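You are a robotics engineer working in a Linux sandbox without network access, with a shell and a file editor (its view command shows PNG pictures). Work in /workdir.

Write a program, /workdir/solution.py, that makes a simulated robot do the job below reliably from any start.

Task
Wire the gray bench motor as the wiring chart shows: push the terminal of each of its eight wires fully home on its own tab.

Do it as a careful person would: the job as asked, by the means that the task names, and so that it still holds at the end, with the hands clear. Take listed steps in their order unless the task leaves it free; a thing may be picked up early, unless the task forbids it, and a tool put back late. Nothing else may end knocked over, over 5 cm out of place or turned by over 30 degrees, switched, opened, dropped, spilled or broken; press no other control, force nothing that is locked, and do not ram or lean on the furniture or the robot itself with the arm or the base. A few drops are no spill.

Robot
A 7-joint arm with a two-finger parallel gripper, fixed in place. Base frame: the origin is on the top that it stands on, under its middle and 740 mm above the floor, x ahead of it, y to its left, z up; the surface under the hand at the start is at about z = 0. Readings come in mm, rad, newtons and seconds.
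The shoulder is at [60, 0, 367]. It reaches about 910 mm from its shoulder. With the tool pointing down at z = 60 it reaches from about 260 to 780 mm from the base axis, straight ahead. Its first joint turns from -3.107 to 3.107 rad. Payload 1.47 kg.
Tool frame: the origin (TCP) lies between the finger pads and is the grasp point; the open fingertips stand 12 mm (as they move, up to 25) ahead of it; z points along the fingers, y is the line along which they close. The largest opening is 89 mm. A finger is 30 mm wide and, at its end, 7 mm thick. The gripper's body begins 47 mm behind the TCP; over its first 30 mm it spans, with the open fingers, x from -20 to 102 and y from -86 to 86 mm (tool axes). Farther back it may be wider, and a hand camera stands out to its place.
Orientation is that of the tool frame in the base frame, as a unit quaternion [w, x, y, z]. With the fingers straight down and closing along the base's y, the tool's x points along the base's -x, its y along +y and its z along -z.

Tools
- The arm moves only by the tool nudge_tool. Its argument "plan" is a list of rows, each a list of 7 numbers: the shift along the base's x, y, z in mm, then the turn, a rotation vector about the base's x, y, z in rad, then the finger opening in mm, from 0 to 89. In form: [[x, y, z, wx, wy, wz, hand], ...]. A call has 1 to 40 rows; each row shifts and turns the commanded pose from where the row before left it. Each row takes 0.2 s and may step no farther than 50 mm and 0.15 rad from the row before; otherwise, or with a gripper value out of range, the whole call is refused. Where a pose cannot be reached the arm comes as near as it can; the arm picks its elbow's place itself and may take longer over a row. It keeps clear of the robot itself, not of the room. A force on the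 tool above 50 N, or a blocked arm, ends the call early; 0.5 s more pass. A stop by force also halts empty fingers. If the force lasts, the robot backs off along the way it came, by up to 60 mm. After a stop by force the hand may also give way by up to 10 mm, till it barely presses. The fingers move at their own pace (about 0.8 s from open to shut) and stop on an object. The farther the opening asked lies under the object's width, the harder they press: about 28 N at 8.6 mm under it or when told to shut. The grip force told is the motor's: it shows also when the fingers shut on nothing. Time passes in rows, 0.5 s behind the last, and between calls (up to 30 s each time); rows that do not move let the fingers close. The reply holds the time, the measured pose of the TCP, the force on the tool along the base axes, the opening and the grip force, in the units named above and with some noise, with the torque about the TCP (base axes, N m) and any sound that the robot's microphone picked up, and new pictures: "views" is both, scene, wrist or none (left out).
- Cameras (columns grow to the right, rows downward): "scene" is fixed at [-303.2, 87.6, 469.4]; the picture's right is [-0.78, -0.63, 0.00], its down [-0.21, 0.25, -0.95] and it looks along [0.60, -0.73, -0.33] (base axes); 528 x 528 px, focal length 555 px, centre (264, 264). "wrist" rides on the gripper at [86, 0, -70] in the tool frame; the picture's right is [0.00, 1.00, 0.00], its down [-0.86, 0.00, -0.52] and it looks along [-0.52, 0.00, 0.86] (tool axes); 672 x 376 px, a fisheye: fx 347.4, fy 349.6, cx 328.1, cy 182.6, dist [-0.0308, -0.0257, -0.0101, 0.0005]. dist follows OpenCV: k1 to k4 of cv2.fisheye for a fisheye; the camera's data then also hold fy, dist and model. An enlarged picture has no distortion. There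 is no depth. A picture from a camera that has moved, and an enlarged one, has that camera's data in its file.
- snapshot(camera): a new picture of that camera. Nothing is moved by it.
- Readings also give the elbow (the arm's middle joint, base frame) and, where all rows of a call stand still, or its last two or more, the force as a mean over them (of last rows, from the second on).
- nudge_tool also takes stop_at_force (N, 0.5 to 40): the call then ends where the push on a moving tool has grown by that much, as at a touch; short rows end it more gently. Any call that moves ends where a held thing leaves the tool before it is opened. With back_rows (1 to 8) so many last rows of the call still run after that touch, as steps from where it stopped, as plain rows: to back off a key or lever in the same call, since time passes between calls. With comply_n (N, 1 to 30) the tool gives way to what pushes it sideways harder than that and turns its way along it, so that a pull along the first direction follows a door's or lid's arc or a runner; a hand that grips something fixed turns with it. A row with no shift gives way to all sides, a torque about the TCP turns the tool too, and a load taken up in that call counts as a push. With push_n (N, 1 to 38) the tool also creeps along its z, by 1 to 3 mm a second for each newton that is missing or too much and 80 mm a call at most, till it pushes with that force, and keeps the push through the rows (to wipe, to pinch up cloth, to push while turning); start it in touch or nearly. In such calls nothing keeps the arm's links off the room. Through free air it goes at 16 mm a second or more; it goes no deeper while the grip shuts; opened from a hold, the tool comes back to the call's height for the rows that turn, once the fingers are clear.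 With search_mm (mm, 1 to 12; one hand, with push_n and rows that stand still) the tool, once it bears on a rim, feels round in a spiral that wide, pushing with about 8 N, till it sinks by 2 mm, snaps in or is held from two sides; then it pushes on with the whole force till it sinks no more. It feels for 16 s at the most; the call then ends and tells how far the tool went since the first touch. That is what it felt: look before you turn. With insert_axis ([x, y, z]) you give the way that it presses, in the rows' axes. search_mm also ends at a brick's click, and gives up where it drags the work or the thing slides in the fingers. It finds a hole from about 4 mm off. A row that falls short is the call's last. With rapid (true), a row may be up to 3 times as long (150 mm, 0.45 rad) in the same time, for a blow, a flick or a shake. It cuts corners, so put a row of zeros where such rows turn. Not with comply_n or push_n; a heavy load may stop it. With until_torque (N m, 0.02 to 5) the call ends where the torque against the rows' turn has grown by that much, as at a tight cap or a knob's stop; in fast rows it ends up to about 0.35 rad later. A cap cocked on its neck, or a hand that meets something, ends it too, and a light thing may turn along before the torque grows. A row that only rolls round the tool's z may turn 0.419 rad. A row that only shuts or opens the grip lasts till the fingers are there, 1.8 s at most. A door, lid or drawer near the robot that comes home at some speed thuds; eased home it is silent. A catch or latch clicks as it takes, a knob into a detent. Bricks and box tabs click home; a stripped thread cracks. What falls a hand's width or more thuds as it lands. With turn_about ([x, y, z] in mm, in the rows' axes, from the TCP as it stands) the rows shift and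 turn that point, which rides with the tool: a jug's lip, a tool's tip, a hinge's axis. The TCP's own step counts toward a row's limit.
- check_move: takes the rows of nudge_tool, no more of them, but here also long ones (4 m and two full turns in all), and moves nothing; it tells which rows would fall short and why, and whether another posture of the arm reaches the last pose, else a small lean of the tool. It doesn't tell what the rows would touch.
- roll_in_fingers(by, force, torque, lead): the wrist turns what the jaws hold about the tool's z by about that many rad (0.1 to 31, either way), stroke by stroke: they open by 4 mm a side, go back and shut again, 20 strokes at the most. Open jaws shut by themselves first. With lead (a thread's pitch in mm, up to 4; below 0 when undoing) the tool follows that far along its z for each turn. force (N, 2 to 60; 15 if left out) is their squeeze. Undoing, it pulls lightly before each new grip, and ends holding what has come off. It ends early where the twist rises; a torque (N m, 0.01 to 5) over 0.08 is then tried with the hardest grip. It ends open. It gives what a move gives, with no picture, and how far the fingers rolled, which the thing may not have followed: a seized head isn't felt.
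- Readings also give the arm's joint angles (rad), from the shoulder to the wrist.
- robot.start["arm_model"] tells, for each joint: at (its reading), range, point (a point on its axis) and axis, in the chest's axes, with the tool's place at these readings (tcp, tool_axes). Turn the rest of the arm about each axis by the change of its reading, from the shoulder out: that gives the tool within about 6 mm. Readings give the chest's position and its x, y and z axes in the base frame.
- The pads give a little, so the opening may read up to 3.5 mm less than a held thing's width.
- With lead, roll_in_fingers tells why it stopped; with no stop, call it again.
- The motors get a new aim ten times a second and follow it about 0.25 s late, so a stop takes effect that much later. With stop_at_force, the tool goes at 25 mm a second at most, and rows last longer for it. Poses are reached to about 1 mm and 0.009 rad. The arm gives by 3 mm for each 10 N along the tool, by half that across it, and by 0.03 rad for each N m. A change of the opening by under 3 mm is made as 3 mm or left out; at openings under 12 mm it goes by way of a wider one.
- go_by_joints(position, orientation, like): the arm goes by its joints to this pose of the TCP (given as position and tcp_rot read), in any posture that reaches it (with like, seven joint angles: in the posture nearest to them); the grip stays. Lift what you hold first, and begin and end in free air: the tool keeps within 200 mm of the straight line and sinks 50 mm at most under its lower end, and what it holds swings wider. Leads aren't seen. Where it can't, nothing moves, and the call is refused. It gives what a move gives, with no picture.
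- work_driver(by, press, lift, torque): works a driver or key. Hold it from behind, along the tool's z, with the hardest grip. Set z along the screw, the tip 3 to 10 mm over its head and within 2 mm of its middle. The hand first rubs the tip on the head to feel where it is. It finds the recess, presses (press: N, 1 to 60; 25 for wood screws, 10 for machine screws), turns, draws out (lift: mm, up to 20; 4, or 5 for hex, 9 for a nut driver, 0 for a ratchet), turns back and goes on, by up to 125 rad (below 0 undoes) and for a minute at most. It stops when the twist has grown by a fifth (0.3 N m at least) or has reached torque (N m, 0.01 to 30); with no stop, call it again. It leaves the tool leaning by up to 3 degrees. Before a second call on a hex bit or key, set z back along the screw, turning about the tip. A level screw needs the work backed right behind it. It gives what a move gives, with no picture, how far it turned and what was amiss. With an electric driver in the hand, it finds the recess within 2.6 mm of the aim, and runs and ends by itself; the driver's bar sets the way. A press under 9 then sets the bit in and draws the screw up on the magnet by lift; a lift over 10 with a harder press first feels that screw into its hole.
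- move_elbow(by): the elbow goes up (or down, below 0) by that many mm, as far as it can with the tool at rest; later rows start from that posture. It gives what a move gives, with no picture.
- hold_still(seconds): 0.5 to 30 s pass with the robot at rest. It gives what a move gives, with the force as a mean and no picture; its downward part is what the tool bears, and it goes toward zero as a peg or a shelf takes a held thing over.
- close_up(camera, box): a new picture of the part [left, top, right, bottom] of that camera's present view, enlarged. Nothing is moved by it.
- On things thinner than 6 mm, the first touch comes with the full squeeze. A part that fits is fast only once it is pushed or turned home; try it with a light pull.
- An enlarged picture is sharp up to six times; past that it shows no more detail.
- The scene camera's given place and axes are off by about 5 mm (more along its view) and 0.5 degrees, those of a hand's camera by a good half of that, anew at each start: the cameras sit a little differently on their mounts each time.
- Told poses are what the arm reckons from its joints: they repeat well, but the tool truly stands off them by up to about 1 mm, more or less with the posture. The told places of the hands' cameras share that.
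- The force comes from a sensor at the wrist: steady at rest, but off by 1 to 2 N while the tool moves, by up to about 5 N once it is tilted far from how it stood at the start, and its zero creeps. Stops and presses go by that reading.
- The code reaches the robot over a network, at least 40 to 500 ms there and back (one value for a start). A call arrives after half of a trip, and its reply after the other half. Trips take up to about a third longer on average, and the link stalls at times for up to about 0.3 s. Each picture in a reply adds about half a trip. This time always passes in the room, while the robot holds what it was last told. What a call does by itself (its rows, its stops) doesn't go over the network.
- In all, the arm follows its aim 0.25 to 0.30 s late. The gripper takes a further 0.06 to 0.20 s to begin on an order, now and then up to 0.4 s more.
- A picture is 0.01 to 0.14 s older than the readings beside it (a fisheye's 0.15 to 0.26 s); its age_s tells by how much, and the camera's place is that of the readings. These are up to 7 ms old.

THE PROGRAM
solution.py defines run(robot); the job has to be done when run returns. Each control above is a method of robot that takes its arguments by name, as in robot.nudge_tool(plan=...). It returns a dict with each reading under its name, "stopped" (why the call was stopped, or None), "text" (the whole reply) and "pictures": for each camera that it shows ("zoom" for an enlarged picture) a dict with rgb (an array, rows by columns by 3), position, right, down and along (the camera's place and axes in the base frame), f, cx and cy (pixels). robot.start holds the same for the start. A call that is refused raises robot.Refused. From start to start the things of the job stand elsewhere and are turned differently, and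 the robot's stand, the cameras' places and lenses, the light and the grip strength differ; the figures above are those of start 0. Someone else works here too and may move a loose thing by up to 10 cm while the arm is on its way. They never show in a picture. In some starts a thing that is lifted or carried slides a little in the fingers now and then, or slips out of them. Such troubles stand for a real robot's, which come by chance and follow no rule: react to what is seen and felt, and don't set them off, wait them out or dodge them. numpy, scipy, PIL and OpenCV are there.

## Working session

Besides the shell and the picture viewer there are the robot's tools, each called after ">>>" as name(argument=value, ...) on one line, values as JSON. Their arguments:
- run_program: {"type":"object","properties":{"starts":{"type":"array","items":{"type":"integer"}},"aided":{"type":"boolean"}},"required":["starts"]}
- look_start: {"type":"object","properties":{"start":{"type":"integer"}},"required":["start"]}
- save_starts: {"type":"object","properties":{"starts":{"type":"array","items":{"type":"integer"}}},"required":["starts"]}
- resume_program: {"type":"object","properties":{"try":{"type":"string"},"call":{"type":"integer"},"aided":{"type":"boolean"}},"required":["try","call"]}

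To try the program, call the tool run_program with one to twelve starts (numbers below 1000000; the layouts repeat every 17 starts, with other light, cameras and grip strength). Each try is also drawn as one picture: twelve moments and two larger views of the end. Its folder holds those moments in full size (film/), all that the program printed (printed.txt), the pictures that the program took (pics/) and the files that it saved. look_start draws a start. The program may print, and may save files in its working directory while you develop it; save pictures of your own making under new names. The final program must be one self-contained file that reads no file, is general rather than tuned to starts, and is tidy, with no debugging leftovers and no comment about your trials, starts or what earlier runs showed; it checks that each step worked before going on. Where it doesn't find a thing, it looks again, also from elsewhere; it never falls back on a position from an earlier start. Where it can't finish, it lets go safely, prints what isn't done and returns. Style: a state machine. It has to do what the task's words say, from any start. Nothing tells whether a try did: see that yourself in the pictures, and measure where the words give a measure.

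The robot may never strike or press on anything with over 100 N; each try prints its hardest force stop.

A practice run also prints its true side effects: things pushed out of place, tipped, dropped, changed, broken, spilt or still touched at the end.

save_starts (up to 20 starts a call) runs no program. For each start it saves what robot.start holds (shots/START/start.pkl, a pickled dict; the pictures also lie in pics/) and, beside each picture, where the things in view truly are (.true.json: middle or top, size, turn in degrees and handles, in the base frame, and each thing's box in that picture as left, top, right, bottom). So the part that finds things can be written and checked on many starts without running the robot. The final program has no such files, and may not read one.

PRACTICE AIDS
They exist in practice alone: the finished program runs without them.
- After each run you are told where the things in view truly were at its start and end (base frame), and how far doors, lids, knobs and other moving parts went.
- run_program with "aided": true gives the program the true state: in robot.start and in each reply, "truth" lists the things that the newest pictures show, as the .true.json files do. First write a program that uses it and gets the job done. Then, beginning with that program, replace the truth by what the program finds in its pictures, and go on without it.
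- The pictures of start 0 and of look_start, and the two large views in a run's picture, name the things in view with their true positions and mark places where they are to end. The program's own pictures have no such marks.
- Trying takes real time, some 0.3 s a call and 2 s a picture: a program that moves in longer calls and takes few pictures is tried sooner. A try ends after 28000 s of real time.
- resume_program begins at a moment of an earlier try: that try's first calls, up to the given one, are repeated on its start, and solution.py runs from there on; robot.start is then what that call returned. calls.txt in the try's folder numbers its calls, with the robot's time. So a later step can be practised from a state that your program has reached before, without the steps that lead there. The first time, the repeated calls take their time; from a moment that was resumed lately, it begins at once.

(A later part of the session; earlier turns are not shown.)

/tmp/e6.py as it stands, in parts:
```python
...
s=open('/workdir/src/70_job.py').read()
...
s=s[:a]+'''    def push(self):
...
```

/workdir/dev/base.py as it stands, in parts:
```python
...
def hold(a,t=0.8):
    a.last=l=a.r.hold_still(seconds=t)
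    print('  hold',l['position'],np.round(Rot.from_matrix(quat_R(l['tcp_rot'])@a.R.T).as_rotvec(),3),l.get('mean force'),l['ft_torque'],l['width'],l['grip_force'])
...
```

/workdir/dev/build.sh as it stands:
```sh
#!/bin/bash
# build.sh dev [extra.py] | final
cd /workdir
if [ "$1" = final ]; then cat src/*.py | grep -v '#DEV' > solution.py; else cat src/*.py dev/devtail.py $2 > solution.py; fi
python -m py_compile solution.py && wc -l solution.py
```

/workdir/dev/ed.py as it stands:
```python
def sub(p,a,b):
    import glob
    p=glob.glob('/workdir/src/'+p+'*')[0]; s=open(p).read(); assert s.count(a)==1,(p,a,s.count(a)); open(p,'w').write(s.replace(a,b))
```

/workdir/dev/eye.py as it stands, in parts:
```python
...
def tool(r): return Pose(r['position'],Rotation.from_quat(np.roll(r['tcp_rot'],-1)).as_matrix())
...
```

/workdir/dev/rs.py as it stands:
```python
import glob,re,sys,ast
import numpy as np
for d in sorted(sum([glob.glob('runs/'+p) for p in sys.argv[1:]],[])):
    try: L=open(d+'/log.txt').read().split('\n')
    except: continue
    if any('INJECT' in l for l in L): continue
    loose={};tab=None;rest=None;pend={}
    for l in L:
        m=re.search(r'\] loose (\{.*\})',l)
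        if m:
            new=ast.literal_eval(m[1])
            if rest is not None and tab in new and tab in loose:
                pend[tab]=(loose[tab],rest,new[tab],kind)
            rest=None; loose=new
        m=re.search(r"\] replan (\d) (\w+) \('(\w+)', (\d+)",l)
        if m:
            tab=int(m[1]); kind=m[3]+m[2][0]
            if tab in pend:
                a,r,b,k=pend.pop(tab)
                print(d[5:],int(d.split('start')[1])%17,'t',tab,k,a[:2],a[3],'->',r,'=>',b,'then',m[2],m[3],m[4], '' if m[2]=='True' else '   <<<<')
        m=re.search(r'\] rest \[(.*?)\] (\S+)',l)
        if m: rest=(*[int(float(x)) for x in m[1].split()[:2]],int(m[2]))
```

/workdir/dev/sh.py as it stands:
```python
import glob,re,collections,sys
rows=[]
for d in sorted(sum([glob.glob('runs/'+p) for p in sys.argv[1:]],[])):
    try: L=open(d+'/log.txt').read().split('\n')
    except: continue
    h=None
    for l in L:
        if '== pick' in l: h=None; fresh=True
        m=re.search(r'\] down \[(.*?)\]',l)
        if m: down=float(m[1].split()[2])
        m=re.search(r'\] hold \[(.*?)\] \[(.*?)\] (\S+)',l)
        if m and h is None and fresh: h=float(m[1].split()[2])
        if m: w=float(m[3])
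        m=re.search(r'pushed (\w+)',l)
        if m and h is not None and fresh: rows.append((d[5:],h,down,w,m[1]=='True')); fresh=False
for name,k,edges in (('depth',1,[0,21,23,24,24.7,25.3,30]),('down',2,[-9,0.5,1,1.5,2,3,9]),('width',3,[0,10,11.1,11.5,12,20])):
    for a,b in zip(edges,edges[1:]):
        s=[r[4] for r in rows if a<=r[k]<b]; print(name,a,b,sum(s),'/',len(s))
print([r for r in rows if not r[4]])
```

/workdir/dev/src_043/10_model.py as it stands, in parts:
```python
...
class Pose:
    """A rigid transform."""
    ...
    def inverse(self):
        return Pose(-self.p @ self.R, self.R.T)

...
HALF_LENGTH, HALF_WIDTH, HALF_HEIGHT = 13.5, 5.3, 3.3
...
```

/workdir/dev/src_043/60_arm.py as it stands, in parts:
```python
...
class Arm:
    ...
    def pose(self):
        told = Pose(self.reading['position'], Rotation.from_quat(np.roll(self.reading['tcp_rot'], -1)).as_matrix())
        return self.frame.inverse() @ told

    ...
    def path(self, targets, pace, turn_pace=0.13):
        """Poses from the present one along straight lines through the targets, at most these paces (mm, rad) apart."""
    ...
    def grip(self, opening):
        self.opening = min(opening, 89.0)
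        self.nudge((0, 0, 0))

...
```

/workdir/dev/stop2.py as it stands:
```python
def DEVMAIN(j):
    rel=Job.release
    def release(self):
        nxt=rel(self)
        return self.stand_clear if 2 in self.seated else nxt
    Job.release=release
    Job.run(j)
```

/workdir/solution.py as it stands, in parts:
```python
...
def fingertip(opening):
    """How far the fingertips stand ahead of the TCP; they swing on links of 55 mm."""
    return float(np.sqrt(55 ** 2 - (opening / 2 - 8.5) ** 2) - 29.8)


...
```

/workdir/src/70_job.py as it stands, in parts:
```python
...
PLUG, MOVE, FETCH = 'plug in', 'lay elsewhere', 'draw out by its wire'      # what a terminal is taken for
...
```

```bash
cd /workdir; python dev/sh.py '02[4-9]*' '03*' '04*' | head -12; grep -n "def fingertip" -A4 src/*.py; python - <<'E'
import solution as s
print(s.fingertip(10.6), s.fingertip(17))
E
```

```text
depth 0 21 5 / 7
depth 21 23 532 / 543
depth 23 24 47 / 48
depth 24 24.7 15 / 16
depth 24.7 25.3 9 / 10
depth 25.3 30 0 / 1
down -9 0.5 582 / 596
down 0.5 1 9 / 9
down 1 1.5 0 / 0
down 1.5 2 7 / 8
down 2 3 10 / 12
down 3 9 0 / 0
src/10_model.py:105:def fingertip(opening):
src/10_model.py-106-    """How far the fingertips stand ahead of the TCP; they swing on links of 55 mm."""
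src/10_model.py-107-    return float(np.sqrt(55 ** 2 - (opening / 2 - 8.5) ** 2) - 29.8)
src/10_model.py-108-
src/10_model.py-109-
25.106830176217603 25.2
```

```bash
cd /workdir; python - <<'E'
import sys; sys.path.insert(0,'dev')
from ed import sub
sub('70','''        middle = grasp.tool(grasp.hold.p)
        if arm.pose.inverse()(middle)[2] > fingertip(2 * HALF_WIDTH) + 1.1:
            return self.withdraw
''','''        depth = arm.pose.inverse()(grasp.tool(grasp.hold.p))[2]
        if depth > fingertip(2 * HALF_WIDTH) + 1.1:
            return self.withdraw
''')
sub('70','''        self.hold = Pose([grasp.hold.p[0], 0, arm.pose.inverse()(middle)[2]], grasp.hold.R)
        self.grasps[self.tab] = grasp
        if arm.width > 2 * HALF_WIDTH + 1.2:      # held askew, it would not stand the push
            self.purpose = MOVE
''','''        self.hold = Pose([grasp.hold.p[0], 0, depth], grasp.hold.R)
        self.grasps[self.tab] = grasp
        if arm.width > 2 * HALF_WIDTH + 1.2 or depth > fingertip(2 * HALF_WIDTH) + 0.3:
            self.purpose = MOVE     # held askew or by its very top, it would not stand the push
''')
E
dev/build.sh dev dev/stop2.py; python -c "
for L in (15,4,6,1,14,16,2,9,13): print(L,[s for s in range(300,340) if s%17==L])"
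```

```text
1768 solution.py
15 [304, 321, 338]
4 [310, 327]
6 [312, 329]
1 [307, 324]
14 [303, 320, 337]
16 [305, 322, 339]
2 [308, 325]
9 [315, 332]
13 [302, 319, 336]
```

>>> run_program(starts=[304,321,310,327,312,307,324,303,305,308,315,302], aided=true)

```text
start 304: the program ran to its end; ended at 197 s after 150 calls; force stops 0; side effects: none; picture: runs/045_start304/film.png
truly, at the start (base frame, mm): white motor wire middle [319.0, -406.0, 12.0]; white spade terminal middle [313.0, -465.0, 3.0], turned -174.0 degrees; black motor wire middle [292.0, -382.0, 9.0]; black spade terminal middle [239.0, -449.0, 3.0], turned -178.0 degrees; green motor wire middle [266.0, -374.0, 7.0]; green spade terminal middle [191.0, -461.0, 3.0], turned -175.0 degrees; red motor wire middle [341.0, -612.0, 21.0]; red spade terminal middle [335.0, -584.0, 3.0], turned 0.0 degrees; orange motor wire middle [314.0, -611.0, 10.0]; orange spade terminal middle [280.0, -557.0, 3.0], turned 5.0 degrees; brown motor wire middle [294.0, -618.0, 8.0]; brown spade terminal middle [249.0, -544.0, 3.0], turned 0.0 degrees; blue motor wire middle [281.0, -655.0, 7.0]; blue spade terminal middle [222.0, -593.0, 3.0], turned 3.0 degrees; yellow motor wire middle [253.0, -637.0, 7.0]; yellow spade terminal middle [183.0, -527.0, 3.0], turned 2.0 degrees
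truly, at the end (base frame, mm): white motor wire middle [318.0, -394.0, 12.0]; white spade terminal middle [266.0, -437.0, 4.0], turned 143.0 degrees; black motor wire middle [292.0, -382.0, 9.0]; black spade terminal middle [239.0, -449.0, 3.0], turned -178.0 degrees; green motor wire middle [266.0, -374.0, 7.0]; green spade terminal middle [191.0, -461.0, 3.0], turned -175.0 degrees; red motor wire middle [317.0, -551.0, 51.0]; red spade terminal middle [346.0, -521.0, 56.0], turned -90.0 degrees; orange motor wire middle [317.0, -611.0, 9.0]; orange spade terminal middle [280.0, -557.0, 3.0], turned 8.0 degrees; brown motor wire middle [299.0, -618.0, 7.0]; brown spade terminal middle [249.0, -544.0, 3.0], turned 3.0 degrees; blue motor wire middle [286.0, -653.0, 6.0]; blue spade terminal middle [222.0, -593.0, 3.0], turned 3.0 degrees; yellow motor wire middle [259.0, -635.0, 6.0]; yellow spade terminal middle [183.0, -527.0, 3.0], turned 2.0 degrees
Not done: the START tab has no wire.
Not done: the COM tab has no wire.
Not sure: the terminal on the RUN tab was not seen to be fully home.
Not done: the CAP tab has no wire.
Not done: the LINE tab has no wire.
Not done: the NEUT tab has no wire.
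Not done: the LINK tab has no wire.
Not done: the GND tab has no wire.

start 321: the program ran to its end; ended at 201 s after 150 calls; force stops 0; side effects: none; picture: runs/045_start321/film.png
truly, at the start (base frame, mm): white motor wire middle [319.0, -406.0, 12.0]; white spade terminal middle [313.0, -465.0, 3.0], turned -174.0 degrees; black motor wire middle [292.0, -382.0, 9.0]; black spade terminal middle [239.0, -449.0, 3.0], turned -178.0 degrees; green motor wire middle [266.0, -374.0, 7.0]; green spade terminal middle [191.0, -461.0, 3.0], turned -175.0 degrees; red motor wire middle [341.0, -612.0, 21.0]; red spade terminal middle [335.0, -584.0, 3.0], turned 0.0 degrees; orange motor wire middle [314.0, -611.0, 10.0]; orange spade terminal middle [280.0, -557.0, 3.0], turned 5.0 degrees; brown motor wire middle [294.0, -618.0, 8.0]; brown spade terminal middle [249.0, -544.0, 3.0], turned 0.0 degrees; blue motor wire middle [281.0, -655.0, 7.0]; blue spade terminal middle [222.0, -593.0, 3.0], turned 3.0 degrees; yellow motor wire middle [253.0, -637.0, 7.0]; yellow spade terminal middle [183.0, -527.0, 3.0], turned 2.0 degrees
truly, at the end (base frame, mm): white motor wire middle [318.0, -393.0, 12.0]; white spade terminal middle [265.0, -435.0, 4.0], turned 140.0 degrees; black motor wire middle [292.0, -382.0, 9.0]; black spade terminal middle [239.0, -449.0, 3.0], turned -178.0 degrees; green motor wire middle [266.0, -374.0, 7.0]; green spade terminal middle [191.0, -461.0, 3.0], turned -175.0 degrees; red motor wire middle [317.0, -552.0, 51.0]; red spade terminal middle [346.0, -521.0, 56.0], turned -90.0 degrees; orange motor wire middle [317.0, -611.0, 9.0]; orange spade terminal middle [280.0, -557.0, 3.0], turned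 8.0 degrees; brown motor wire middle [298.0, -618.0, 7.0]; brown spade terminal middle [249.0, -544.0, 3.0], turned 2.0 degrees; blue motor wire middle [286.0, -653.0, 6.0]; blue spade terminal middle [222.0, -593.0, 3.0], turned 3.0 degrees; yellow motor wire middle [259.0, -634.0, 6.0]; yellow spade terminal middle [183.0, -527.0, 3.0], turned 2.0 degrees
Not done: the START tab has no wire.
Not done: the COM tab has no wire.
Not sure: the terminal on the RUN tab was not seen to be fully home.
Not done: the CAP tab has no wire.
Not done: the LINE tab has no wire.
Not done: the NEUT tab has no wire.
Not done: the LINK tab has no wire.
Not done: the GND tab has no wire.

start 310: the program ran to its end; ended at 376 s after 237 calls; force stops 0; side effects: none; picture: runs/045_start310/film.png
truly, at the start (base frame, mm): white motor wire middle [258.0, -361.0, 12.0]; white spade terminal middle [231.0, -422.0, 3.0], turned 178.0 degrees; black motor wire middle [252.0, -317.0, 9.0]; black spade terminal middle [208.0, -370.0, 3.0], turned -173.0 degrees; green motor wire middle [226.0, -306.0, 8.0]; green spade terminal middle [159.0, -380.0, 3.0], turned 179.0 degrees; red motor wire middle [293.0, -564.0, 22.0]; red spade terminal middle [284.0, -538.0, 3.0], turned 4.0 degrees; orange motor wire middle [260.0, -549.0, 10.0]; orange spade terminal middle [227.0, -483.0, 3.0], turned -6.0 degrees; brown motor wire middle [250.0, -587.0, 8.0]; brown spade terminal middle [208.0, -535.0, 3.0], turned 2.0 degrees; blue motor wire middle [230.0, -589.0, 7.0]; blue spade terminal middle [166.0, -504.0, 3.0], turned 4.0 degrees; yellow motor wire middle [203.0, -600.0, 6.0]; yellow spade terminal middle [104.0, -506.0, 3.0], turned -2.0 degrees
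truly, at the end (base frame, mm): white motor wire middle [269.0, -337.0, 12.0]; white spade terminal middle [224.0, -375.0, 3.0], turned 159.0 degrees; black motor wire middle [253.0, -317.0, 9.0]; black spade terminal middle [208.0, -370.0, 3.0], turned -173.0 degrees; green motor wire middle [226.0, -306.0, 8.0]; green spade terminal middle [159.0, -380.0, 3.0], turned 179.0 degrees; red motor wire middle [270.0, -507.0, 57.0]; red spade terminal middle [296.0, -471.0, 56.0], turned -90.0 degrees; orange motor wire middle [262.0, -550.0, 9.0]; orange spade terminal middle [227.0, -484.0, 3.0], turned -1.0 degrees; brown motor wire middle [256.0, -587.0, 8.0]; brown spade terminal middle [208.0, -534.0, 3.0], turned 7.0 degrees; blue motor wire middle [236.0, -587.0, 6.0]; blue spade terminal middle [166.0, -505.0, 3.0], turned 8.0 degrees; yellow motor wire middle [211.0, -596.0, 5.0]; yellow spade terminal middle [104.0, -506.0, 3.0], turned 1.0 degrees
Not done: the START tab has no wire.
Not done: the COM tab has no wire.
Not sure: the terminal on the RUN tab was not seen to be fully home.
Not done: the CAP tab has no wire.
Not done: the LINE tab has no wire.
Not done: the NEUT tab has no wire.
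Not done: the LINK tab has no wire.
Not done: the GND tab has no wire.

start 327: the program ran to its end; ended at 218 s after 154 calls; force stops 0; side effects: none; picture: runs/045_start327/film.png
truly, at the start (base frame, mm): white motor wire middle [258.0, -361.0, 12.0]; white spade terminal middle [231.0, -422.0, 3.0], turned 178.0 degrees; black motor wire middle [252.0, -317.0, 9.0]; black spade terminal middle [208.0, -370.0, 3.0], turned -173.0 degrees; green motor wire middle [226.0, -306.0, 8.0]; green spade terminal middle [159.0, -380.0, 3.0], turned 179.0 degrees; red motor wire middle [293.0, -564.0, 22.0]; red spade terminal middle [284.0, -538.0, 3.0], turned 4.0 degrees; orange motor wire middle [260.0, -549.0, 10.0]; orange spade terminal middle [227.0, -483.0, 3.0], turned -6.0 degrees; brown motor wire middle [250.0, -587.0, 8.0]; brown spade terminal middle [208.0, -535.0, 3.0], turned 2.0 degrees; blue motor wire middle [230.0, -589.0, 7.0]; blue spade terminal middle [166.0, -504.0, 3.0], turned 4.0 degrees; yellow motor wire middle [203.0, -600.0, 6.0]; yellow spade terminal middle [104.0, -506.0, 3.0], turned -2.0 degrees
truly, at the end (base frame, mm): white motor wire middle [252.0, -359.0, 15.0]; white spade terminal middle [207.0, -415.0, 5.0], turned 167.0 degrees; black motor wire middle [252.0, -317.0, 9.0]; black spade terminal middle [207.0, -370.0, 3.0], turned -173.0 degrees; green motor wire middle [226.0, -306.0, 8.0]; green spade terminal middle [159.0, -380.0, 3.0], turned 179.0 degrees; red motor wire middle [269.0, -506.0, 55.0]; red spade terminal middle [296.0, -471.0, 56.0], turned -90.0 degrees; orange motor wire middle [262.0, -549.0, 9.0]; orange spade terminal middle [227.0, -483.0, 3.0], turned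 -2.0 degrees; brown motor wire middle [253.0, -587.0, 8.0]; brown spade terminal middle [208.0, -534.0, 3.0], turned 5.0 degrees; blue motor wire middle [235.0, -588.0, 6.0]; blue spade terminal middle [166.0, -505.0, 3.0], turned 5.0 degrees; yellow motor wire middle [209.0, -597.0, 5.0]; yellow spade terminal middle [104.0, -506.0, 3.0], turned -1.0 degrees
Not done: the START tab has no wire.
Not done: the COM tab has no wire.
Not sure: the terminal on the RUN tab was not seen to be fully home.
Not done: the CAP tab has no wire.
Not done: the LINE tab has no wire.
Not done: the NEUT tab has no wire.
Not done: the LINK tab has no wire.
Not done: the GND tab has no wire.

start 312: the program ran to its end; ended at 407 s after 247 calls; force stops 0; side effects: none; picture: runs/045_start312/film.png
truly, at the start (base frame, mm): white motor wire middle [325.0, -380.0, 12.0]; white spade terminal middle [305.0, -408.0, 3.0], turned -175.0 degrees; black motor wire middle [312.0, -386.0, 10.0]; black spade terminal middle [279.0, -466.0, 3.0], turned 174.0 degrees; green motor wire middle [269.0, -366.0, 8.0]; green spade terminal middle [175.0, -440.0, 3.0], turned -174.0 degrees; red motor wire middle [327.0, -598.0, 14.0]; red spade terminal middle [312.0, -559.0, 3.0], turned 6.0 degrees; orange motor wire middle [317.0, -627.0, 10.0]; orange spade terminal middle [282.0, -598.0, 3.0], turned -2.0 degrees; brown motor wire middle [307.0, -624.0, 8.0]; brown spade terminal middle [280.0, -552.0, 3.0], turned -5.0 degrees; blue motor wire middle [284.0, -630.0, 7.0]; blue spade terminal middle [232.0, -538.0, 3.0], turned 2.0 degrees; yellow motor wire middle [254.0, -642.0, 6.0]; yellow spade terminal middle [163.0, -539.0, 3.0], turned -3.0 degrees
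truly, at the end (base frame, mm): white motor wire middle [322.0, -382.0, 12.0]; white spade terminal middle [305.0, -410.0, 3.0], turned -171.0 degrees; black motor wire middle [305.0, -386.0, 10.0]; black spade terminal middle [254.0, -464.0, 3.0], turned 165.0 degrees; green motor wire middle [269.0, -366.0, 8.0]; green spade terminal middle [175.0, -440.0, 3.0], turned -174.0 degrees; red motor wire middle [315.0, -551.0, 44.0]; red spade terminal middle [346.0, -521.0, 56.0], turned -90.0 degrees; orange motor wire middle [310.0, -621.0, 10.0]; orange spade terminal middle [269.0, -586.0, 5.0], turned 4.0 degrees; brown motor wire middle [300.0, -621.0, 8.0]; brown spade terminal middle [265.0, -548.0, 3.0], turned -4.0 degrees; blue motor wire middle [279.0, -640.0, 7.0]; blue spade terminal middle [206.0, -560.0, 3.0], turned 8.0 degrees; yellow motor wire middle [254.0, -642.0, 6.0]; yellow spade terminal middle [163.0, -539.0, 3.0], turned -3.0 degrees
Not done: the START tab has no wire.
Not done: the COM tab has no wire.
Not sure: the terminal on the RUN tab was not seen to be fully home.
Not done: the CAP tab has no wire.
Not done: the LINE tab has no wire.
Not done: the NEUT tab has no wire.
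Not done: the LINK tab has no wire.
Not done: the GND tab has no wire.

start 307: the program ran to its end; ended at 306 s after 212 calls; force stops 0; side effects: none; picture: runs/045_start307/film.png
truly, at the start (base frame, mm): white motor wire middle [323.0, -388.0, 12.0]; white spade terminal middle [294.0, -432.0, 3.0], turned 176.0 degrees; black motor wire middle [305.0, -372.0, 9.0]; black spade terminal middle [263.0, -431.0, 3.0], turned 178.0 degrees; green motor wire middle [266.0, -381.0, 8.0]; green spade terminal middle [190.0, -475.0, 3.0], turned 176.0 degrees; red motor wire middle [339.0, -614.0, 19.0]; red spade terminal middle [314.0, -597.0, 3.0], turned 7.0 degrees; orange motor wire middle [317.0, -619.0, 10.0]; orange spade terminal middle [285.0, -575.0, 3.0], turned 0.0 degrees; brown motor wire middle [297.0, -629.0, 8.0]; brown spade terminal middle [249.0, -565.0, 3.0], turned 2.0 degrees; blue motor wire middle [279.0, -653.0, 7.0]; blue spade terminal middle [219.0, -589.0, 3.0], turned -5.0 degrees; yellow motor wire middle [262.0, -652.0, 6.0]; yellow spade terminal middle [175.0, -553.0, 3.0], turned 2.0 degrees
truly, at the end (base frame, mm): white motor wire middle [323.0, -388.0, 12.0]; white spade terminal middle [294.0, -432.0, 3.0], turned 176.0 degrees; black motor wire middle [305.0, -372.0, 9.0]; black spade terminal middle [263.0, -431.0, 3.0], turned 178.0 degrees; green motor wire middle [266.0, -381.0, 8.0]; green spade terminal middle [190.0, -475.0, 3.0], turned 176.0 degrees; red motor wire middle [315.0, -546.0, 47.0]; red spade terminal middle [346.0, -521.0, 56.0], turned -90.0 degrees; orange motor wire middle [317.0, -618.0, 10.0]; orange spade terminal middle [285.0, -573.0, 3.0], turned 1.0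 degrees; brown motor wire middle [298.0, -628.0, 8.0]; brown spade terminal middle [249.0, -565.0, 3.0], turned 2.0 degrees; blue motor wire middle [280.0, -653.0, 7.0]; blue spade terminal middle [219.0, -589.0, 3.0], turned -5.0 degrees; yellow motor wire middle [262.0, -652.0, 6.0]; yellow spade terminal middle [175.0, -553.0, 3.0], turned 2.0 degrees
The step set_down did not work: stopped in row 20: the held thing left the tool; the commanded pose is now the measured one
Not done: the START tab has no wire.
Not done: the COM tab has no wire.
Not sure: the terminal on the RUN tab was not seen to be fully home.
Not done: the CAP tab has no wire.
Not done: the LINE tab has no wire.
Not done: the NEUT tab has no wire.
Not done: the LINK tab has no wire.
Not done: the GND tab has no wire.

start 324: the program ran to its end; ended at 160 s after 121 calls; force stops 0; side effects: none; picture: runs/045_start324/film.png
truly, at the start (base frame, mm): white motor wire middle [323.0, -388.0, 12.0]; white spade terminal middle [294.0, -432.0, 3.0], turned 176.0 degrees; black motor wire middle [305.0, -372.0, 9.0]; black spade terminal middle [263.0, -431.0, 3.0], turned 178.0 degrees; green motor wire middle [266.0, -381.0, 8.0]; green spade terminal middle [190.0, -475.0, 3.0], turned 176.0 degrees; red motor wire middle [339.0, -614.0, 19.0]; red spade terminal middle [314.0, -597.0, 3.0], turned 7.0 degrees; orange motor wire middle [317.0, -619.0, 10.0]; orange spade terminal middle [285.0, -575.0, 3.0], turned 0.0 degrees; brown motor wire middle [297.0, -629.0, 8.0]; brown spade terminal middle [249.0, -565.0, 3.0], turned 2.0 degrees; blue motor wire middle [279.0, -653.0, 7.0]; blue spade terminal middle [219.0, -589.0, 3.0], turned -5.0 degrees; yellow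 motor wire middle [262.0, -652.0, 6.0]; yellow spade terminal middle [175.0, -553.0, 3.0], turned 2.0 degrees
truly, at the end (base frame, mm): white motor wire middle [323.0, -388.0, 12.0]; white spade terminal middle [294.0, -432.0, 3.0], turned 176.0 degrees; black motor wire middle [305.0, -372.0, 9.0]; black spade terminal middle [263.0, -431.0, 3.0], turned 178.0 degrees; green motor wire middle [266.0, -381.0, 8.0]; green spade terminal middle [190.0, -475.0, 3.0], turned 176.0 degrees; red motor wire middle [315.0, -549.0, 47.0]; red spade terminal middle [346.0, -521.0, 56.0], turned -90.0 degrees; orange motor wire middle [317.0, -619.0, 10.0]; orange spade terminal middle [285.0, -575.0, 3.0], turned 0.0 degrees; brown motor wire middle [298.0, -628.0, 8.0]; brown spade terminal middle [249.0, -565.0, 3.0], turned 2.0 degrees; blue motor wire middle [279.0, -653.0, 7.0]; blue spade terminal middle [219.0, -589.0, 3.0], turned -5.0 degrees; yellow motor wire middle [262.0, -652.0, 6.0]; yellow spade terminal middle [175.0, -553.0, 3.0], turned 2.0 degrees
Not done: the START tab has no wire.
Not done: the COM tab has no wire.
Not sure: the terminal on the RUN tab was not seen to be fully home.
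Not done: the CAP tab has no wire.
Not done: the LINE tab has no wire.
Not done: the NEUT tab has no wire.
Not done: the LINK tab has no wire.
Not done: the GND tab has no wire.

start 303: the program ran to its end; ended at 311 s after 209 calls; force stops 0; side effects: none; picture: runs/045_start303/film.png
truly, at the start (base frame, mm): white motor wire middle [330.0, -341.0, 12.0]; white spade terminal middle [325.0, -389.0, 3.0], turned -180.0 degrees; black motor wire middle [298.0, -331.0, 9.0]; black spade terminal middle [253.0, -400.0, 3.0], turned -175.0 degrees; green motor wire middle [277.0, -312.0, 8.0]; green spade terminal middle [212.0, -394.0, 3.0], turned -179.0 degrees; red motor wire middle [318.0, -538.0, 13.0]; red spade terminal middle [311.0, -494.0, 3.0], turned -8.0 degrees; orange motor wire middle [312.0, -564.0, 10.0]; orange spade terminal middle [281.0, -514.0, 3.0], turned -3.0 degrees; brown motor wire middle [294.0, -571.0, 8.0]; brown spade terminal middle [248.0, -500.0, 3.0], turned 5.0 degrees; blue motor wire middle [278.0, -598.0, 7.0]; blue spade terminal middle [217.0, -527.0, 3.0], turned -2.0 degrees; yellow motor wire middle [263.0, -622.0, 6.0]; yellow spade terminal middle [184.0, -547.0, 3.0], turned -5.0 degrees
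truly, at the end (base frame, mm): white motor wire middle [330.0, -334.0, 13.0]; white spade terminal middle [286.0, -367.0, 5.0], turned 135.0 degrees; black motor wire middle [308.0, -325.0, 10.0]; black spade terminal middle [257.0, -390.0, 3.0], turned 173.0 degrees; green motor wire middle [282.0, -313.0, 8.0]; green spade terminal middle [212.0, -394.0, 3.0], turned -179.0 degrees; red motor wire middle [316.0, -499.0, 39.0]; red spade terminal middle [346.0, -471.0, 56.0], turned -90.0 degrees; orange motor wire middle [308.0, -560.0, 10.0]; orange spade terminal middle [268.0, -506.0, 3.0], turned 7.0 degrees; brown motor wire middle [294.0, -571.0, 8.0]; brown spade terminal middle [248.0, -500.0, 3.0], turned 5.0 degrees; blue motor wire middle [278.0, -598.0, 7.0]; blue spade terminal middle [217.0, -527.0, 3.0], turned -2.0 degrees; yellow motor wire middle [263.0, -622.0, 6.0]; yellow spade terminal middle [184.0, -547.0, 3.0], turned -5.0 degrees
The step set_down did not work: stopped in row 7: the held thing left the tool; the commanded pose is now the measured one
Not done: the START tab has no wire.
Not done: the COM tab has no wire.
Not sure: the terminal on the RUN tab was not seen to be fully home.
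Not done: the CAP tab has no wire.
Not done: the LINE tab has no wire.
Not done: the NEUT tab has no wire.
Not done: the LINK tab has no wire.
Not done: the GND tab has no wire.

start 305: the program ran to its end; ended at 304 s after 212 calls; force stops 0; side effects: none; picture: runs/045_start305/film.png
truly, at the start (base frame, mm): white motor wire middle [282.0, -393.0, 12.0]; white spade terminal middle [272.0, -442.0, 3.0], turned 176.0 degrees; black motor wire middle [250.0, -372.0, 9.0]; black spade terminal middle [199.0, -431.0, 3.0], turned 177.0 degrees; green motor wire middle [224.0, -368.0, 8.0]; green spade terminal middle [152.0, -454.0, 3.0], turned -179.0 degrees; red motor wire middle [272.0, -578.0, 12.0]; red spade terminal middle [276.0, -530.0, 3.0], turned 4.0 degrees; orange motor wire middle [259.0, -607.0, 10.0]; orange spade terminal middle [233.0, -550.0, 3.0], turned -6.0 degrees; brown motor wire middle [248.0, -635.0, 8.0]; brown spade terminal middle [203.0, -579.0, 3.0], turned -4.0 degrees; blue motor wire middle [231.0, -634.0, 7.0]; blue spade terminal middle [174.0, -546.0, 3.0], turned 4.0 degrees; yellow motor wire middle [210.0, -657.0, 6.0]; yellow spade terminal middle [128.0, -567.0, 3.0], turned -8.0 degrees
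truly, at the end (base frame, mm): white motor wire middle [277.0, -386.0, 12.0]; white spade terminal middle [227.0, -420.0, 4.0], turned 136.0 degrees; black motor wire middle [253.0, -372.0, 10.0]; black spade terminal middle [199.0, -430.0, 3.0], turned 174.0 degrees; green motor wire middle [226.0, -368.0, 8.0]; green spade terminal middle [152.0, -454.0, 3.0], turned -179.0 degrees; red motor wire middle [266.0, -552.0, 42.0]; red spade terminal middle [296.0, -521.0, 56.0], turned -90.0 degrees; orange motor wire middle [258.0, -605.0, 10.0]; orange spade terminal middle [232.0, -548.0, 3.0], turned -8.0 degrees; brown motor wire middle [245.0, -632.0, 8.0]; brown spade terminal middle [202.0, -574.0, 3.0], turned -10.0 degrees; blue motor wire middle [226.0, -629.0, 7.0]; blue spade terminal middle [156.0, -538.0, 3.0], turned 11.0 degrees; yellow motor wire middle [210.0, -657.0, 6.0]; yellow spade terminal middle [128.0, -567.0, 3.0], turned -8.0 degrees
The step withdraw did not work: stopped in row 4: the held thing left the tool; the commanded pose is now the measured one
Not done: the START tab has no wire.
Not done: the COM tab has no wire.
Not sure: the terminal on the RUN tab was not seen to be fully home.
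Not done: the CAP tab has no wire.
Not done: the LINE tab has no wire.
Not done: the NEUT tab has no wire.
Not done: the LINK tab has no wire.
Not done: the GND tab has no wire.

start 308: the program ran to its end; ended at 316 s after 180 calls; force stops 0; side effects: none; picture: runs/045_start308/film.png
truly, at the start (base frame, mm): white motor wire middle [447.0, 273.0, 12.0]; white spade terminal middle [500.0, 259.0, 3.0], turned -88.0 degrees; black motor wire middle [428.0, 248.0, 9.0]; black spade terminal middle [493.0, 202.0, 3.0], turned -88.0 degrees; green motor wire middle [405.0, 218.0, 8.0]; green spade terminal middle [471.0, 128.0, 3.0], turned -90.0 degrees; red motor wire middle [637.0, 274.0, 13.0]; red spade terminal middle [592.0, 271.0, 3.0], turned 97.0 degrees; orange motor wire middle [676.0, 265.0, 10.0]; orange spade terminal middle [646.0, 226.0, 3.0], turned 89.0 degrees; brown motor wire middle [661.0, 240.0, 9.0]; brown spade terminal middle [582.0, 200.0, 3.0], turned 87.0 degrees; blue motor wire middle [703.0, 233.0, 7.0]; blue spade terminal middle [636.0, 178.0, 3.0], turned 90.0 degrees; yellow motor wire middle [695.0, 220.0, 6.0]; yellow spade terminal middle [585.0, 160.0, 3.0], turned 98.0 degrees
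truly, at the end (base frame, mm): white motor wire middle [437.0, 275.0, 12.0]; white spade terminal middle [472.0, 224.0, 4.0], turned -128.0 degrees; black motor wire middle [427.0, 253.0, 9.0]; black spade terminal middle [492.0, 202.0, 3.0], turned -94.0 degrees; green motor wire middle [406.0, 219.0, 8.0]; green spade terminal middle [471.0, 128.0, 3.0], turned -90.0 degrees; red motor wire middle [599.0, 267.0, 36.0]; red spade terminal middle [571.0, 295.0, 56.0], turned 0.0 degrees; orange motor wire middle [676.0, 265.0, 10.0]; orange spade terminal middle [646.0, 226.0, 3.0], turned 89.0 degrees; brown motor wire middle [661.0, 240.0, 9.0]; brown spade terminal middle [582.0, 200.0, 3.0], turned 87.0 degrees; blue motor wire middle [732.0, 251.0, 8.0]; blue spade terminal middle [705.0, 184.0, 3.0], turned 105.0 degrees; yellow motor wire middle [720.0, 230.0, 6.0]; yellow spade terminal middle [631.0, 162.0, 3.0], turned 97.0 degrees
Not done: the START tab has no wire.
Not done: the COM tab has no wire.
Not sure: the terminal on the RUN tab was not seen to be fully home.
Not done: the CAP tab has no wire.
Not done: the LINE tab has no wire.
Not done: the NEUT tab has no wire.
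Not done: the LINK tab has no wire.
Not done: the GND tab has no wire.

start 315: the program ran to its end; ended at 291 s after 185 calls; force stops 0; side effects: none; picture: runs/045_start315/film.png
truly, at the start (base frame, mm): white motor wire middle [335.0, -434.0, 13.0]; white spade terminal middle [325.0, -474.0, 3.0], turned 179.0 degrees; black motor wire middle [310.0, -411.0, 9.0]; black spade terminal middle [267.0, -456.0, 3.0], turned -175.0 degrees; green motor wire middle [280.0, -394.0, 8.0]; green spade terminal middle [195.0, -451.0, 3.0], turned 178.0 degrees; red motor wire middle [320.0, -630.0, 13.0]; red spade terminal middle [325.0, -583.0, 3.0], turned -8.0 degrees; orange motor wire middle [312.0, -670.0, 10.0]; orange spade terminal middle [274.0, -632.0, 3.0], turned 0.0 degrees; brown motor wire middle [296.0, -667.0, 9.0]; brown spade terminal middle [244.0, -591.0, 3.0], turned -5.0 degrees; blue motor wire middle [285.0, -703.0, 7.0]; blue spade terminal middle [235.0, -635.0, 3.0], turned -2.0 degrees; yellow motor wire middle [256.0, -719.0, 6.0]; yellow spade terminal middle [154.0, -646.0, 3.0], turned -5.0 degrees
truly, at the end (base frame, mm): white motor wire middle [344.0, -429.0, 13.0]; white spade terminal middle [300.0, -449.0, 4.0], turned 130.0 degrees; black motor wire middle [313.0, -410.0, 10.0]; black spade terminal middle [267.0, -456.0, 3.0], turned -178.0 degrees; green motor wire middle [283.0, -393.0, 9.0]; green spade terminal middle [195.0, -451.0, 3.0], turned 178.0 degrees; red motor wire middle [317.0, -599.0, 37.0]; red spade terminal middle [346.0, -571.0, 56.0], turned -90.0 degrees; orange motor wire middle [312.0, -671.0, 10.0]; orange spade terminal middle [274.0, -633.0, 3.0], turned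 -3.0 degrees; brown motor wire middle [296.0, -667.0, 9.0]; brown spade terminal middle [246.0, -591.0, 3.0], turned -8.0 degrees; blue motor wire middle [281.0, -706.0, 7.0]; blue spade terminal middle [212.0, -645.0, 3.0], turned 5.0 degrees; yellow motor wire middle [256.0, -719.0, 6.0]; yellow spade terminal middle [154.0, -646.0, 3.0], turned -5.0 degrees
Not done: the START tab has no wire.
Not done: the COM tab has no wire.
Not sure: the terminal on the RUN tab was not seen to be fully home.
Not done: the CAP tab has no wire.
Not done: the LINE tab has no wire.
Not done: the NEUT tab has no wire.
Not done: the LINK tab has no wire.
Not done: the GND tab has no wire.

start 302: the program ran to its end; ended at 244 s after 154 calls; force stops 0; side effects: none; picture: runs/045_start302/film.png
truly, at the start (base frame, mm): white motor wire middle [275.0, -340.0, 12.0]; white spade terminal middle [255.0, -385.0, 3.0], turned -180.0 degrees; black motor wire middle [246.0, -323.0, 9.0]; black spade terminal middle [186.0, -380.0, 3.0], turned 175.0 degrees; green motor wire middle [213.0, -314.0, 8.0]; green spade terminal middle [120.0, -386.0, 3.0], turned -172.0 degrees; red motor wire middle [278.0, -553.0, 14.0]; red spade terminal middle [257.0, -519.0, 3.0], turned 4.0 degrees; orange motor wire middle [265.0, -574.0, 10.0]; orange spade terminal middle [226.0, -538.0, 3.0], turned -3.0 degrees; brown motor wire middle [248.0, -588.0, 8.0]; brown spade terminal middle [194.0, -537.0, 3.0], turned 1.0 degrees; blue motor wire middle [232.0, -584.0, 7.0]; blue spade terminal middle [174.0, -494.0, 3.0], turned -1.0 degrees; yellow motor wire middle [208.0, -607.0, 6.0]; yellow spade terminal middle [115.0, -517.0, 3.0], turned -1.0 degrees
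truly, at the end (base frame, mm): white motor wire middle [281.0, -332.0, 12.0]; white spade terminal middle [241.0, -365.0, 3.0], turned 157.0 degrees; black motor wire middle [261.0, -318.0, 9.0]; black spade terminal middle [195.0, -369.0, 3.0], turned 161.0 degrees; green motor wire middle [229.0, -312.0, 8.0]; green spade terminal middle [123.0, -383.0, 3.0], turned 165.0 degrees; red motor wire middle [265.0, -499.0, 41.0]; red spade terminal middle [296.0, -471.0, 56.0], turned -90.0 degrees; orange motor wire middle [265.0, -573.0, 10.0]; orange spade terminal middle [226.0, -538.0, 3.0], turned -3.0 degrees; brown motor wire middle [247.0, -584.0, 8.0]; brown spade terminal middle [193.0, -528.0, 3.0], turned -1.0 degrees; blue motor wire middle [227.0, -579.0, 7.0]; blue spade terminal middle [156.0, -486.0, 3.0], turned 5.0 degrees; yellow motor wire middle [208.0, -607.0, 6.0]; yellow spade terminal middle [115.0, -517.0, 3.0], turned -1.0 degrees
Not done: the START tab has no wire.
Not done: the COM tab has no wire.
Not sure: the terminal on the RUN tab was not seen to be fully home.
Not done: the CAP tab has no wire.
Not done: the LINE tab has no wire.
Not done: the NEUT tab has no wire.
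Not done: the LINK tab has no wire.
Not done: the GND tab has no wire.
```

```bash
cd /workdir; python dev/sm.py '045*' | grep -v find_motor | cut -c1-220; python dev/rs.py '045*'
```

```text
# 045_start302
c59 v15 t5 move s39 w14 x4 lean0.12,0.0 rest-64,108
c91 v19 t6 move s1 w17 x-4 rest-154,-30
c122 v23 t2 plug s59 w14 x-12 lean0.07,0.0 snap0.3,0.1,-0.7 END cpu 35.439812058 244s
# 045_start303
c59 v15 t5 move ends70 w35 x10 lean0.31,-0.0 rest-70,96 BLOCKED F7
c87 v19 t5 move ends158 w35 x10 lean0.31,-0.02 rest-70,96
c116 v23 t2 move ends65 w35 x10 lean0.21,-0.03 rest-82,0
c146 v27 t2 move s17 w17 x18 rest-82,12
c177 v31 t2 plug s31 w19 x-12 snap0.6,-0.4,-0.4 END cpu 59.27211252 310s
# 045_start304
c59 v15 t5 move ends67 w35 x10 lean0.31,0.02 rest-94,72
c88 v19 t2 move ends101 w35 x10 lean0.5,-0.0 rest-64,-102
c117 v23 t2 look0.61/0.95 plug s83 w16 x-11 lean0.06,0.03 down1.12 snap1.2,0.3,0.4 END cpu 25.48094761 197s
# 045_start305
c60 v15 t5 move ends72 w35 x10 lean0.31,-0.03 rest-82,90
c89 v19 t6 move s0 w17 x-4 rest-154,-30
c120 v23 t2 move ends70 w35 x11 lean0.41,0.03 BLOCKED F4
c149 v27 t2 move ends160 w35 x11 lean0.41,0.03 rest-70,-90
c179 v31 t2 plug s16 w17 x-11 lean0.07,0.06 down1.97 snap2.4,0.4,-0.2 END cpu 38.273163706 304s
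# 045_start307
c74 v18 t2 move ends74 w35 x10 lean0.21,0.03 rest-76,6 BLOCKED F20
c102 v22 t2 look0.62/0.95 plug s111 w21 x-11 hold0.89 x-3.01 p8 r0 NOSNAP-1.7,-0.5,5.4 pull0.3/3.8
c149 v29 t2 move WIRE35 w17 x0
c179 v33 t2 plug s13 w19 x-12 snap2.2,0.0,-1.2 END cpu 36.464465417 306s
# 045_start308
c59 v15 t5 move ends64 w35 x10 lean0.21,0.01 rest-82,90
c88 v19 t6 move s50 w17 x-4 down2.45 rest-124,-150
c118 v23 t2 move ends67 w35 x10 lean0.31,0.04 rest-82,-36
c147 v27 t2 plug s11 w17 x-12 lean0.05,0.04 snap0.3,0.3,-0.7 END cpu 41.748345816 316s
# 045_start310
c59 v15 t5 move s6 w17 x4 rest-76,96
c91 v19 t2 move ends105 w35 x10 lean0.5,0.03
c117 v23 t2 move ends180 w35 x10 lean0.5,0.05 rest-70,-150
c147 v27 t2 plug s63 w16 x-11 lean-0.09,-0.08 down-1.24 NOSNAP4.0,-0.4,-0.2 hold0.91 x-7.25 p-4 r0 rest-64,-150
c203 v34 t2 plug s7 w17 x-12 down1.79 snap2.1,-0.5,-0.9 END cpu 52.266925337 376s
# 045_start312
c59 v15 t4 move s4 w17 x4 rest-106,42
c91 v19 t6 move s1 w17 x-4 rest-154,-54
c122 v23 t2 move ends63 w35 x10 lean0.21,0.02 rest-76,6
c151 v27 t2 move s20 w17 x-4 lean0.06,-0.03 rest-82,12
c183 v31 t2 move s2 w17 x-4 rest-64,-102
c214 v35 t2 plug s37 w17 x-12 down2.37 snap0.8,-0.3,-0.6 END cpu 105.97937931 407s
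# 045_start315
c60 v15 t5 move ends69 w35 x10 lean0.31,-0.01 rest-58,108
c90 v19 t6 move s31 w17 x-4 down2.41 rest-148,-90
c122 v23 t2 move ends72 w35 x11 lean0.4,-0.05 rest-82,-18
c152 v27 t2 plug s15 w17 x-12 snap0.1,-0.2,-0.8 END cpu 30.134554299 291s
# 045_start321
c59 v15 t5 move ends66 w35 x10 lean0.31,0.03 rest-94,72
c88 v19 t2 move ends92 w35 x11 lean0.41,-0.0 rest-64,-102
c117 v23 t2 look0.67/0.95 plug s73 w16 x-11 lean0.06,0.03 snap1.3,-0.4,-0.1 END cpu 25.862709017 201s
# 045_start324
c59 v15 t2 move ends76 w35 x10 lean0.31,0.04 rest-76,-6
c88 v19 t2 plug s24 w17 x-12 hold0.92 x1.25 p4 r0 snap2.5,-0.0,-1.0 END cpu 25.142589545 160s
# 045_start327
c59 v15 t5 move s4 w17 x4 rest-100,42
c90 v19 t2 move ends97 w35 x10 lean0.5,0.03 rest-70,-150
c120 v23 t2 look0.62/0.94 plug s24 w17 x-12 lean-0.04,-0.07 hold0.92 x-0.75 p4 r0 snap-0.5,-0.2,0.5 END cpu 25.52223545 218s
045_start303 14 t 5 endsF (-34, 68) -89 -> (-70, 96, -112) => (-41, 69, 3, -94, 0, 0) then False ends 158    <<<<
045_start303 14 t 2 endsF (-47, -38) 81 -> (-82, 0, 79) => (-74, -12, 3, 95, 0, 0) then False sides 17    <<<<
045_start303 14 t 2 sidesF (-74, -12) 95 -> (-82, 12, 92) => (-73, -5, 3, 93, 0, 0) then True sides 31 
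045_start304 15 t 2 endsF (-24, -79) 90 -> (-64, -102, 90) => (-58, -101, 3, 117, 0, 0) then True sides 83 
045_start305 16 t 2 endsF (-31, -27) 94 -> (-70, -90, 112) => (-69, -85, 3, 129, 0, 0) then True sides 16 
045_start307 1 t 2 endsF (-45, -91) 95 -> (-76, 6, 54) => (-59, -32, 3, 57, 0, 0) then True sides 111 
045_start308 2 t 2 endsF (-38, -36) 96 -> (-82, -36, 109) => (-78, -39, 3, 127, 0, 0) then True sides 11 
045_start310 4 t 2 endsF (-30, -82) 100 -> (-70, -150, 110) => (-66, -146, 5, 130, 9, 26) then True sides 63 
045_start310 4 t 2 sidesT (-66, -146) 130 -> (-64, -150, 132) => (-64, -149, 3, 134, 0, 0) then True sides 7 
045_start312 6 t 2 endsF (-47, -53) 95 -> (-76, 6, 56) => (-66, -9, 3, 67, 0, 0) then False sides 20    <<<<
045_start312 6 t 2 sidesF (-66, -9) 67 -> (-82, 12, 67) => (-74, -6, 3, 74, 0, 0) then False sides 2    <<<<
045_start312 6 t 2 sidesF (-74, -6) 74 -> (-64, -102, 115) => (-74, -92, 3, 118, 0, 0) then True sides 37 
045_start315 9 t 2 endsF (-34, -27) 81 -> (-82, -18, 94) => (-78, -22, 3, 116, 0, 0) then True sides 15 
045_start321 15 t 2 endsF (-24, -78) 90 -> (-64, -102, 91) => (-56, -99, 3, 114, 0, 0) then True sides 73 
045_start324 1 t 2 endsF (-45, -91) 96 -> (-76, -6, 59) => (-66, -22, 3, 56, 0, 0) then True sides 24 
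045_start327 4 t 2 endsF (-25, -83) 92 -> (-70, -150, 104) => (-63, -145, 3, 127, 0, 0) then True sides 24 
```

```bash
cd /workdir; for x in "303 64 76" "305 125 137" "307 79 90" "310 96 106"; do set -- $x; echo "# $1"; awk -v a=$2 -v b=$3 '{ if (match($0,/c[0-9]+/)) { n=substr($0,RSTART+1,RLENGTH-1)+0; if (n>=a && n<=b) print } }' runs/045_start$1/log.txt | cut -c1-190; done
```

```text
# 303
[65s c64] replan 5 False ('ends', 70, 35.0, [10.2, 0.0, 23.9], [0.31, -0.0])
[65s c64] == part_wires 5
   c65 n12 w35 [-35.6  67.7  40.4] yaw-0.2 tilt18.0 F [-0.  -0.2  0.1] 35.2 0.1 j0.2,0.9,0.2,1.2  
[70s c65] == pick 5
   c67 n7 w35 [-32.2  66.7  28.7] yaw-0.2 tilt18.0 F [-0.7  0.2  2. ] 35.2 0.3 j0.2,0.9,0.2,1.2  
[73s c67] down [-0.06 -0.34 -0.52]
   c68 n1 w22 [-31.7  66.9  28.9] yaw-0.8 tilt18.0 F [-0.2  0.7  3.2] 27.6 13.5 j0.2,1.0,0.2,1.2  
[74s c68] == set_down 5
[74s c68] rest [-70.   96.    3.3] -112
   c70 n14 w22 [-50.4  78.7  39.9] yaw-8.6 tilt18.1 F [-0.3  0.1 -0.3] 21.6 0.1 j0.2,1.1,0.1,1.2  stopped in row 7: the held thing left the tool; the commanded pose is 
[77s c70] BLOCKED stopped in row 7: the held thing left the tool; the commanded pose is now the measured one
[77s c70] == let_go 5
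   c71 n1 w22 [-50.   78.8  40.1] yaw-8.6 tilt18.1 F [ 0.  -0.1  0. ] 21.6 0.1 j0.2,1.1,0.1,1.2  
[78s c71] == withdraw 5
   c73 n13 w22 [-70.1  81.7  98.7] yaw-8.6 tilt18.1 F [-0.1 -0.  -0.1] 21.6 0.0 j0.1,0.9,0.3,1.4  
   c74 n3 w22 [-89.4  84.8 185.1] yaw-8.6 tilt0.2 F [ 0.4 -0.1 -0.1] 21.6 0.0 j-0.3,0.0,0.7,2.2  
[83s c74] == survey 5
   c76 n6 w89 [-52.8 -85.4 219.9] yaw-0.0 tilt-25.3 F [ 0.5 -0.3  0. ] 88.4 0.1 j-0.3,-0.2,1.3,2.2  
# 305
[157s c125] replan 2 False ('ends', 70, 35.0, [10.6, 0.0, 24.0], [0.41, 0.03])
[157s c125] == part_wires 2
   c126 n12 w35 [-37.7 -24.3  39.9] yaw4.0 tilt24.1 F [ 0.5 -0.4  0. ] 35.1 0.0 j0.1,0.6,0.5,1.2  
[162s c126] == pick 2
   c128 n7 w35 [-32.1 -25.1  29.8] yaw3.7 tilt23.7 F [0.3 0.1 2.5] 35.1 0.1 j0.1,0.6,0.5,1.2  
[165s c128] down [ 0.45 -1.29  0.32]
   c129 n1 w22 [-33.6 -25.1  32.5] yaw3.8 tilt23.7 F [-0.2  0.7  4.6] 21.6 6.8 j0.1,0.6,0.5,1.2  
[167s c129] == let_go 2
   c130 n1 w22 [-33.4 -25.5  32.5] yaw3.9 tilt23.8 F [-0.8  1.7  8.2] 21.6 6.3 j0.1,0.7,0.5,1.2  
[167s c130] == withdraw 2
   c132 n13 w22 [-38.8 -24.2  42.6] yaw3.8 tilt23.7 F [ 0.7 -0.4 -0.1] 22.0 0.0 j0.1,0.6,0.5,1.2  stopped in row 4: the held thing left the tool; the commanded pose is 
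[169s c132] BLOCKED stopped in row 4: the held thing left the tool; the commanded pose is now the measured one
[169s c132] == let_go 2
   c133 n1 w22 [-38.8 -24.3  42.5] yaw3.8 tilt23.7 F [ 0.6 -0.5 -0.2] 22.0 0.1 j0.1,0.6,0.5,1.2  
[170s c133] == withdraw 2
   c135 n13 w22 [-64.  -25.7 100. ] yaw3.8 tilt23.7 F [ 0.5 -0.2 -0.2] 22.0 0.0 j0.1,0.6,0.6,1.2  
   c136 n4 w22 [-90.4 -28.  185.6] yaw4.0 tilt-0.0 F [-0.   0.3 -0.3] 22.0 0.0 j-0.2,0.1,0.8,1.7  
[174s c136] == survey 2
# 307
[97s c79] replan 2 False ('ends', 74, 35.0, [9.8, 0.0, 23.9], [0.21, 0.03])
[97s c79] == part_wires 2
   c80 n12 w35 [-43.4 -90.   39.6] yaw7.1 tilt12.6 F [ 0.1  0.3 -0.1] 34.8 0.1 j0.0,0.3,0.7,1.6  
[101s c80] == pick 2
   c82 n7 w35 [-41.3 -91.   28.7] yaw7.1 tilt12.0 F [-0.5  0.8  2.8] 34.8 0.1 j0.0,0.3,0.7,1.6  
[104s c82] down [-0.37 -0.99  0.02]
   c83 n1 w22 [-41.3 -91.2  29. ] yaw7.5 tilt11.8 F [-0.5  0.8  3.6] 27.2 16.0 j0.0,0.3,0.7,1.6  
[106s c83] == set_down 2
[106s c83] rest [-76.    6.    3.3] 54
   c85 n25 w22 [-66.7 -15.1  39.2] yaw-26.5 tilt12.0 F [-0.3  0.1  0.2] 20.7 0.0 j-0.1,0.5,0.4,2.0  stopped in row 20: the held thing left the tool; the commanded pose is
[112s c85] BLOCKED stopped in row 20: the held thing left the tool; the commanded pose is now the measured one
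[112s c85] == let_go 2
   c86 n1 w22 [-66.5 -15.2  39.4] yaw-26.4 tilt12.0 F [-0.1  0.3  0.3] 20.7 0.0 j-0.1,0.5,0.4,2.0  
[113s c86] == withdraw 2
   c88 n13 w22 [-78.2  -9.5 100.4] yaw-26.4 tilt12.0 F [-0.2  0.6  0.2] 20.7 0.0 j-0.1,0.5,0.4,2.0  
   c89 n3 w22 [-90.7  -3.8 185.8] yaw-26.2 tilt0.0 F [-0.2  0.2 -0. ] 20.7 0.0 j-0.3,0.2,0.8,2.3  
[117s c89] == survey 2
# 310
[119s c96] replan 2 False ('ends', 105, 35.0, [10.5, 0.0, 24.0], [0.5, 0.03])
[119s c96] == part_wires 2
   c97 n12 w35 [-34.6 -82.9  40.4] yaw3.0 tilt29.9 F [-0.5  0.3  0.4] 34.4 0.0 j0.3,0.6,0.5,1.2  
[123s c97] == pick 2
   c99 n7 w35 [-29.6 -84.1  28.9] yaw4.0 tilt30.0 F [-1.5  0.5  3.4] 34.7 0.2 j0.3,0.6,0.5,1.2  
[126s c99] down [-0.75 -1.4  -0.4 ]
   c100 n1 w22 [-29.3 -83.8  30.2] yaw4.3 tilt29.9 F [-1.6  0.7  4.2] 23.2 6.9 j0.3,0.6,0.5,1.2  
[128s c100] == let_go 2
   c101 n1 w29 [-29.4 -83.8  31. ] yaw4.2 tilt29.9 F [-0.4  0.   0.8] 29.1 0.1 j0.3,0.6,0.5,1.2  
[130s c101] == withdraw 2
   c103 n13 w29 [-60.3 -83.9  81. ] yaw4.0 tilt29.8 F [-0.1  0.3  0. ] 29.1 0.0 j0.3,0.6,0.6,1.2  
   c104 n5 w29 [-94.6 -87.2 184.9] yaw4.3 tilt0.2 F [-0.3  0.3 -0.3] 29.1 0.1 j-0.1,0.0,0.8,1.7  
[135s c104] == survey 2
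   c106 n4 w89 [-51.4 -84.6 220. ] yaw-0.4 tilt-25.2 F [-0.   0.  -0.2] 88.8 0.0 j-0.2,-0.3,1.3,2.2  
```

```bash
cd /workdir; python - <<'E'
import sys; sys.path.insert(0,'dev')
from ed import sub
sub('70','''        arm.grip(max(17.0, arm.opening, arm.width + 6 * (arm.opening < arm.width - 1)))
''','''        arm.grip(max(17.0, arm.opening, arm.width + 6 * arm.squeezing))
''')
sub('60','''    def is_at(self, target):
''','''    @property
    def squeezing(self):
        return self.width > self.opening + 1 or self.reading['grip_force'] > 3

    def is_at(self, target):
''')
E
dev/build.sh dev; python -c "
for L in range(17): print(L,[s for s in range(400,440) if s%17==L])"
```

```text
1765 solution.py
0 [408, 425]
1 [409, 426]
2 [410, 427]
3 [411, 428]
4 [412, 429]
5 [413, 430]
6 [414, 431]
7 [415, 432]
8 [416, 433]
9 [400, 417, 434]
10 [401, 418, 435]
11 [402, 419, 436]
12 [403, 420, 437]
13 [404, 421, 438]
14 [405, 422, 439]
15 [406, 423]
16 [407, 424]
```

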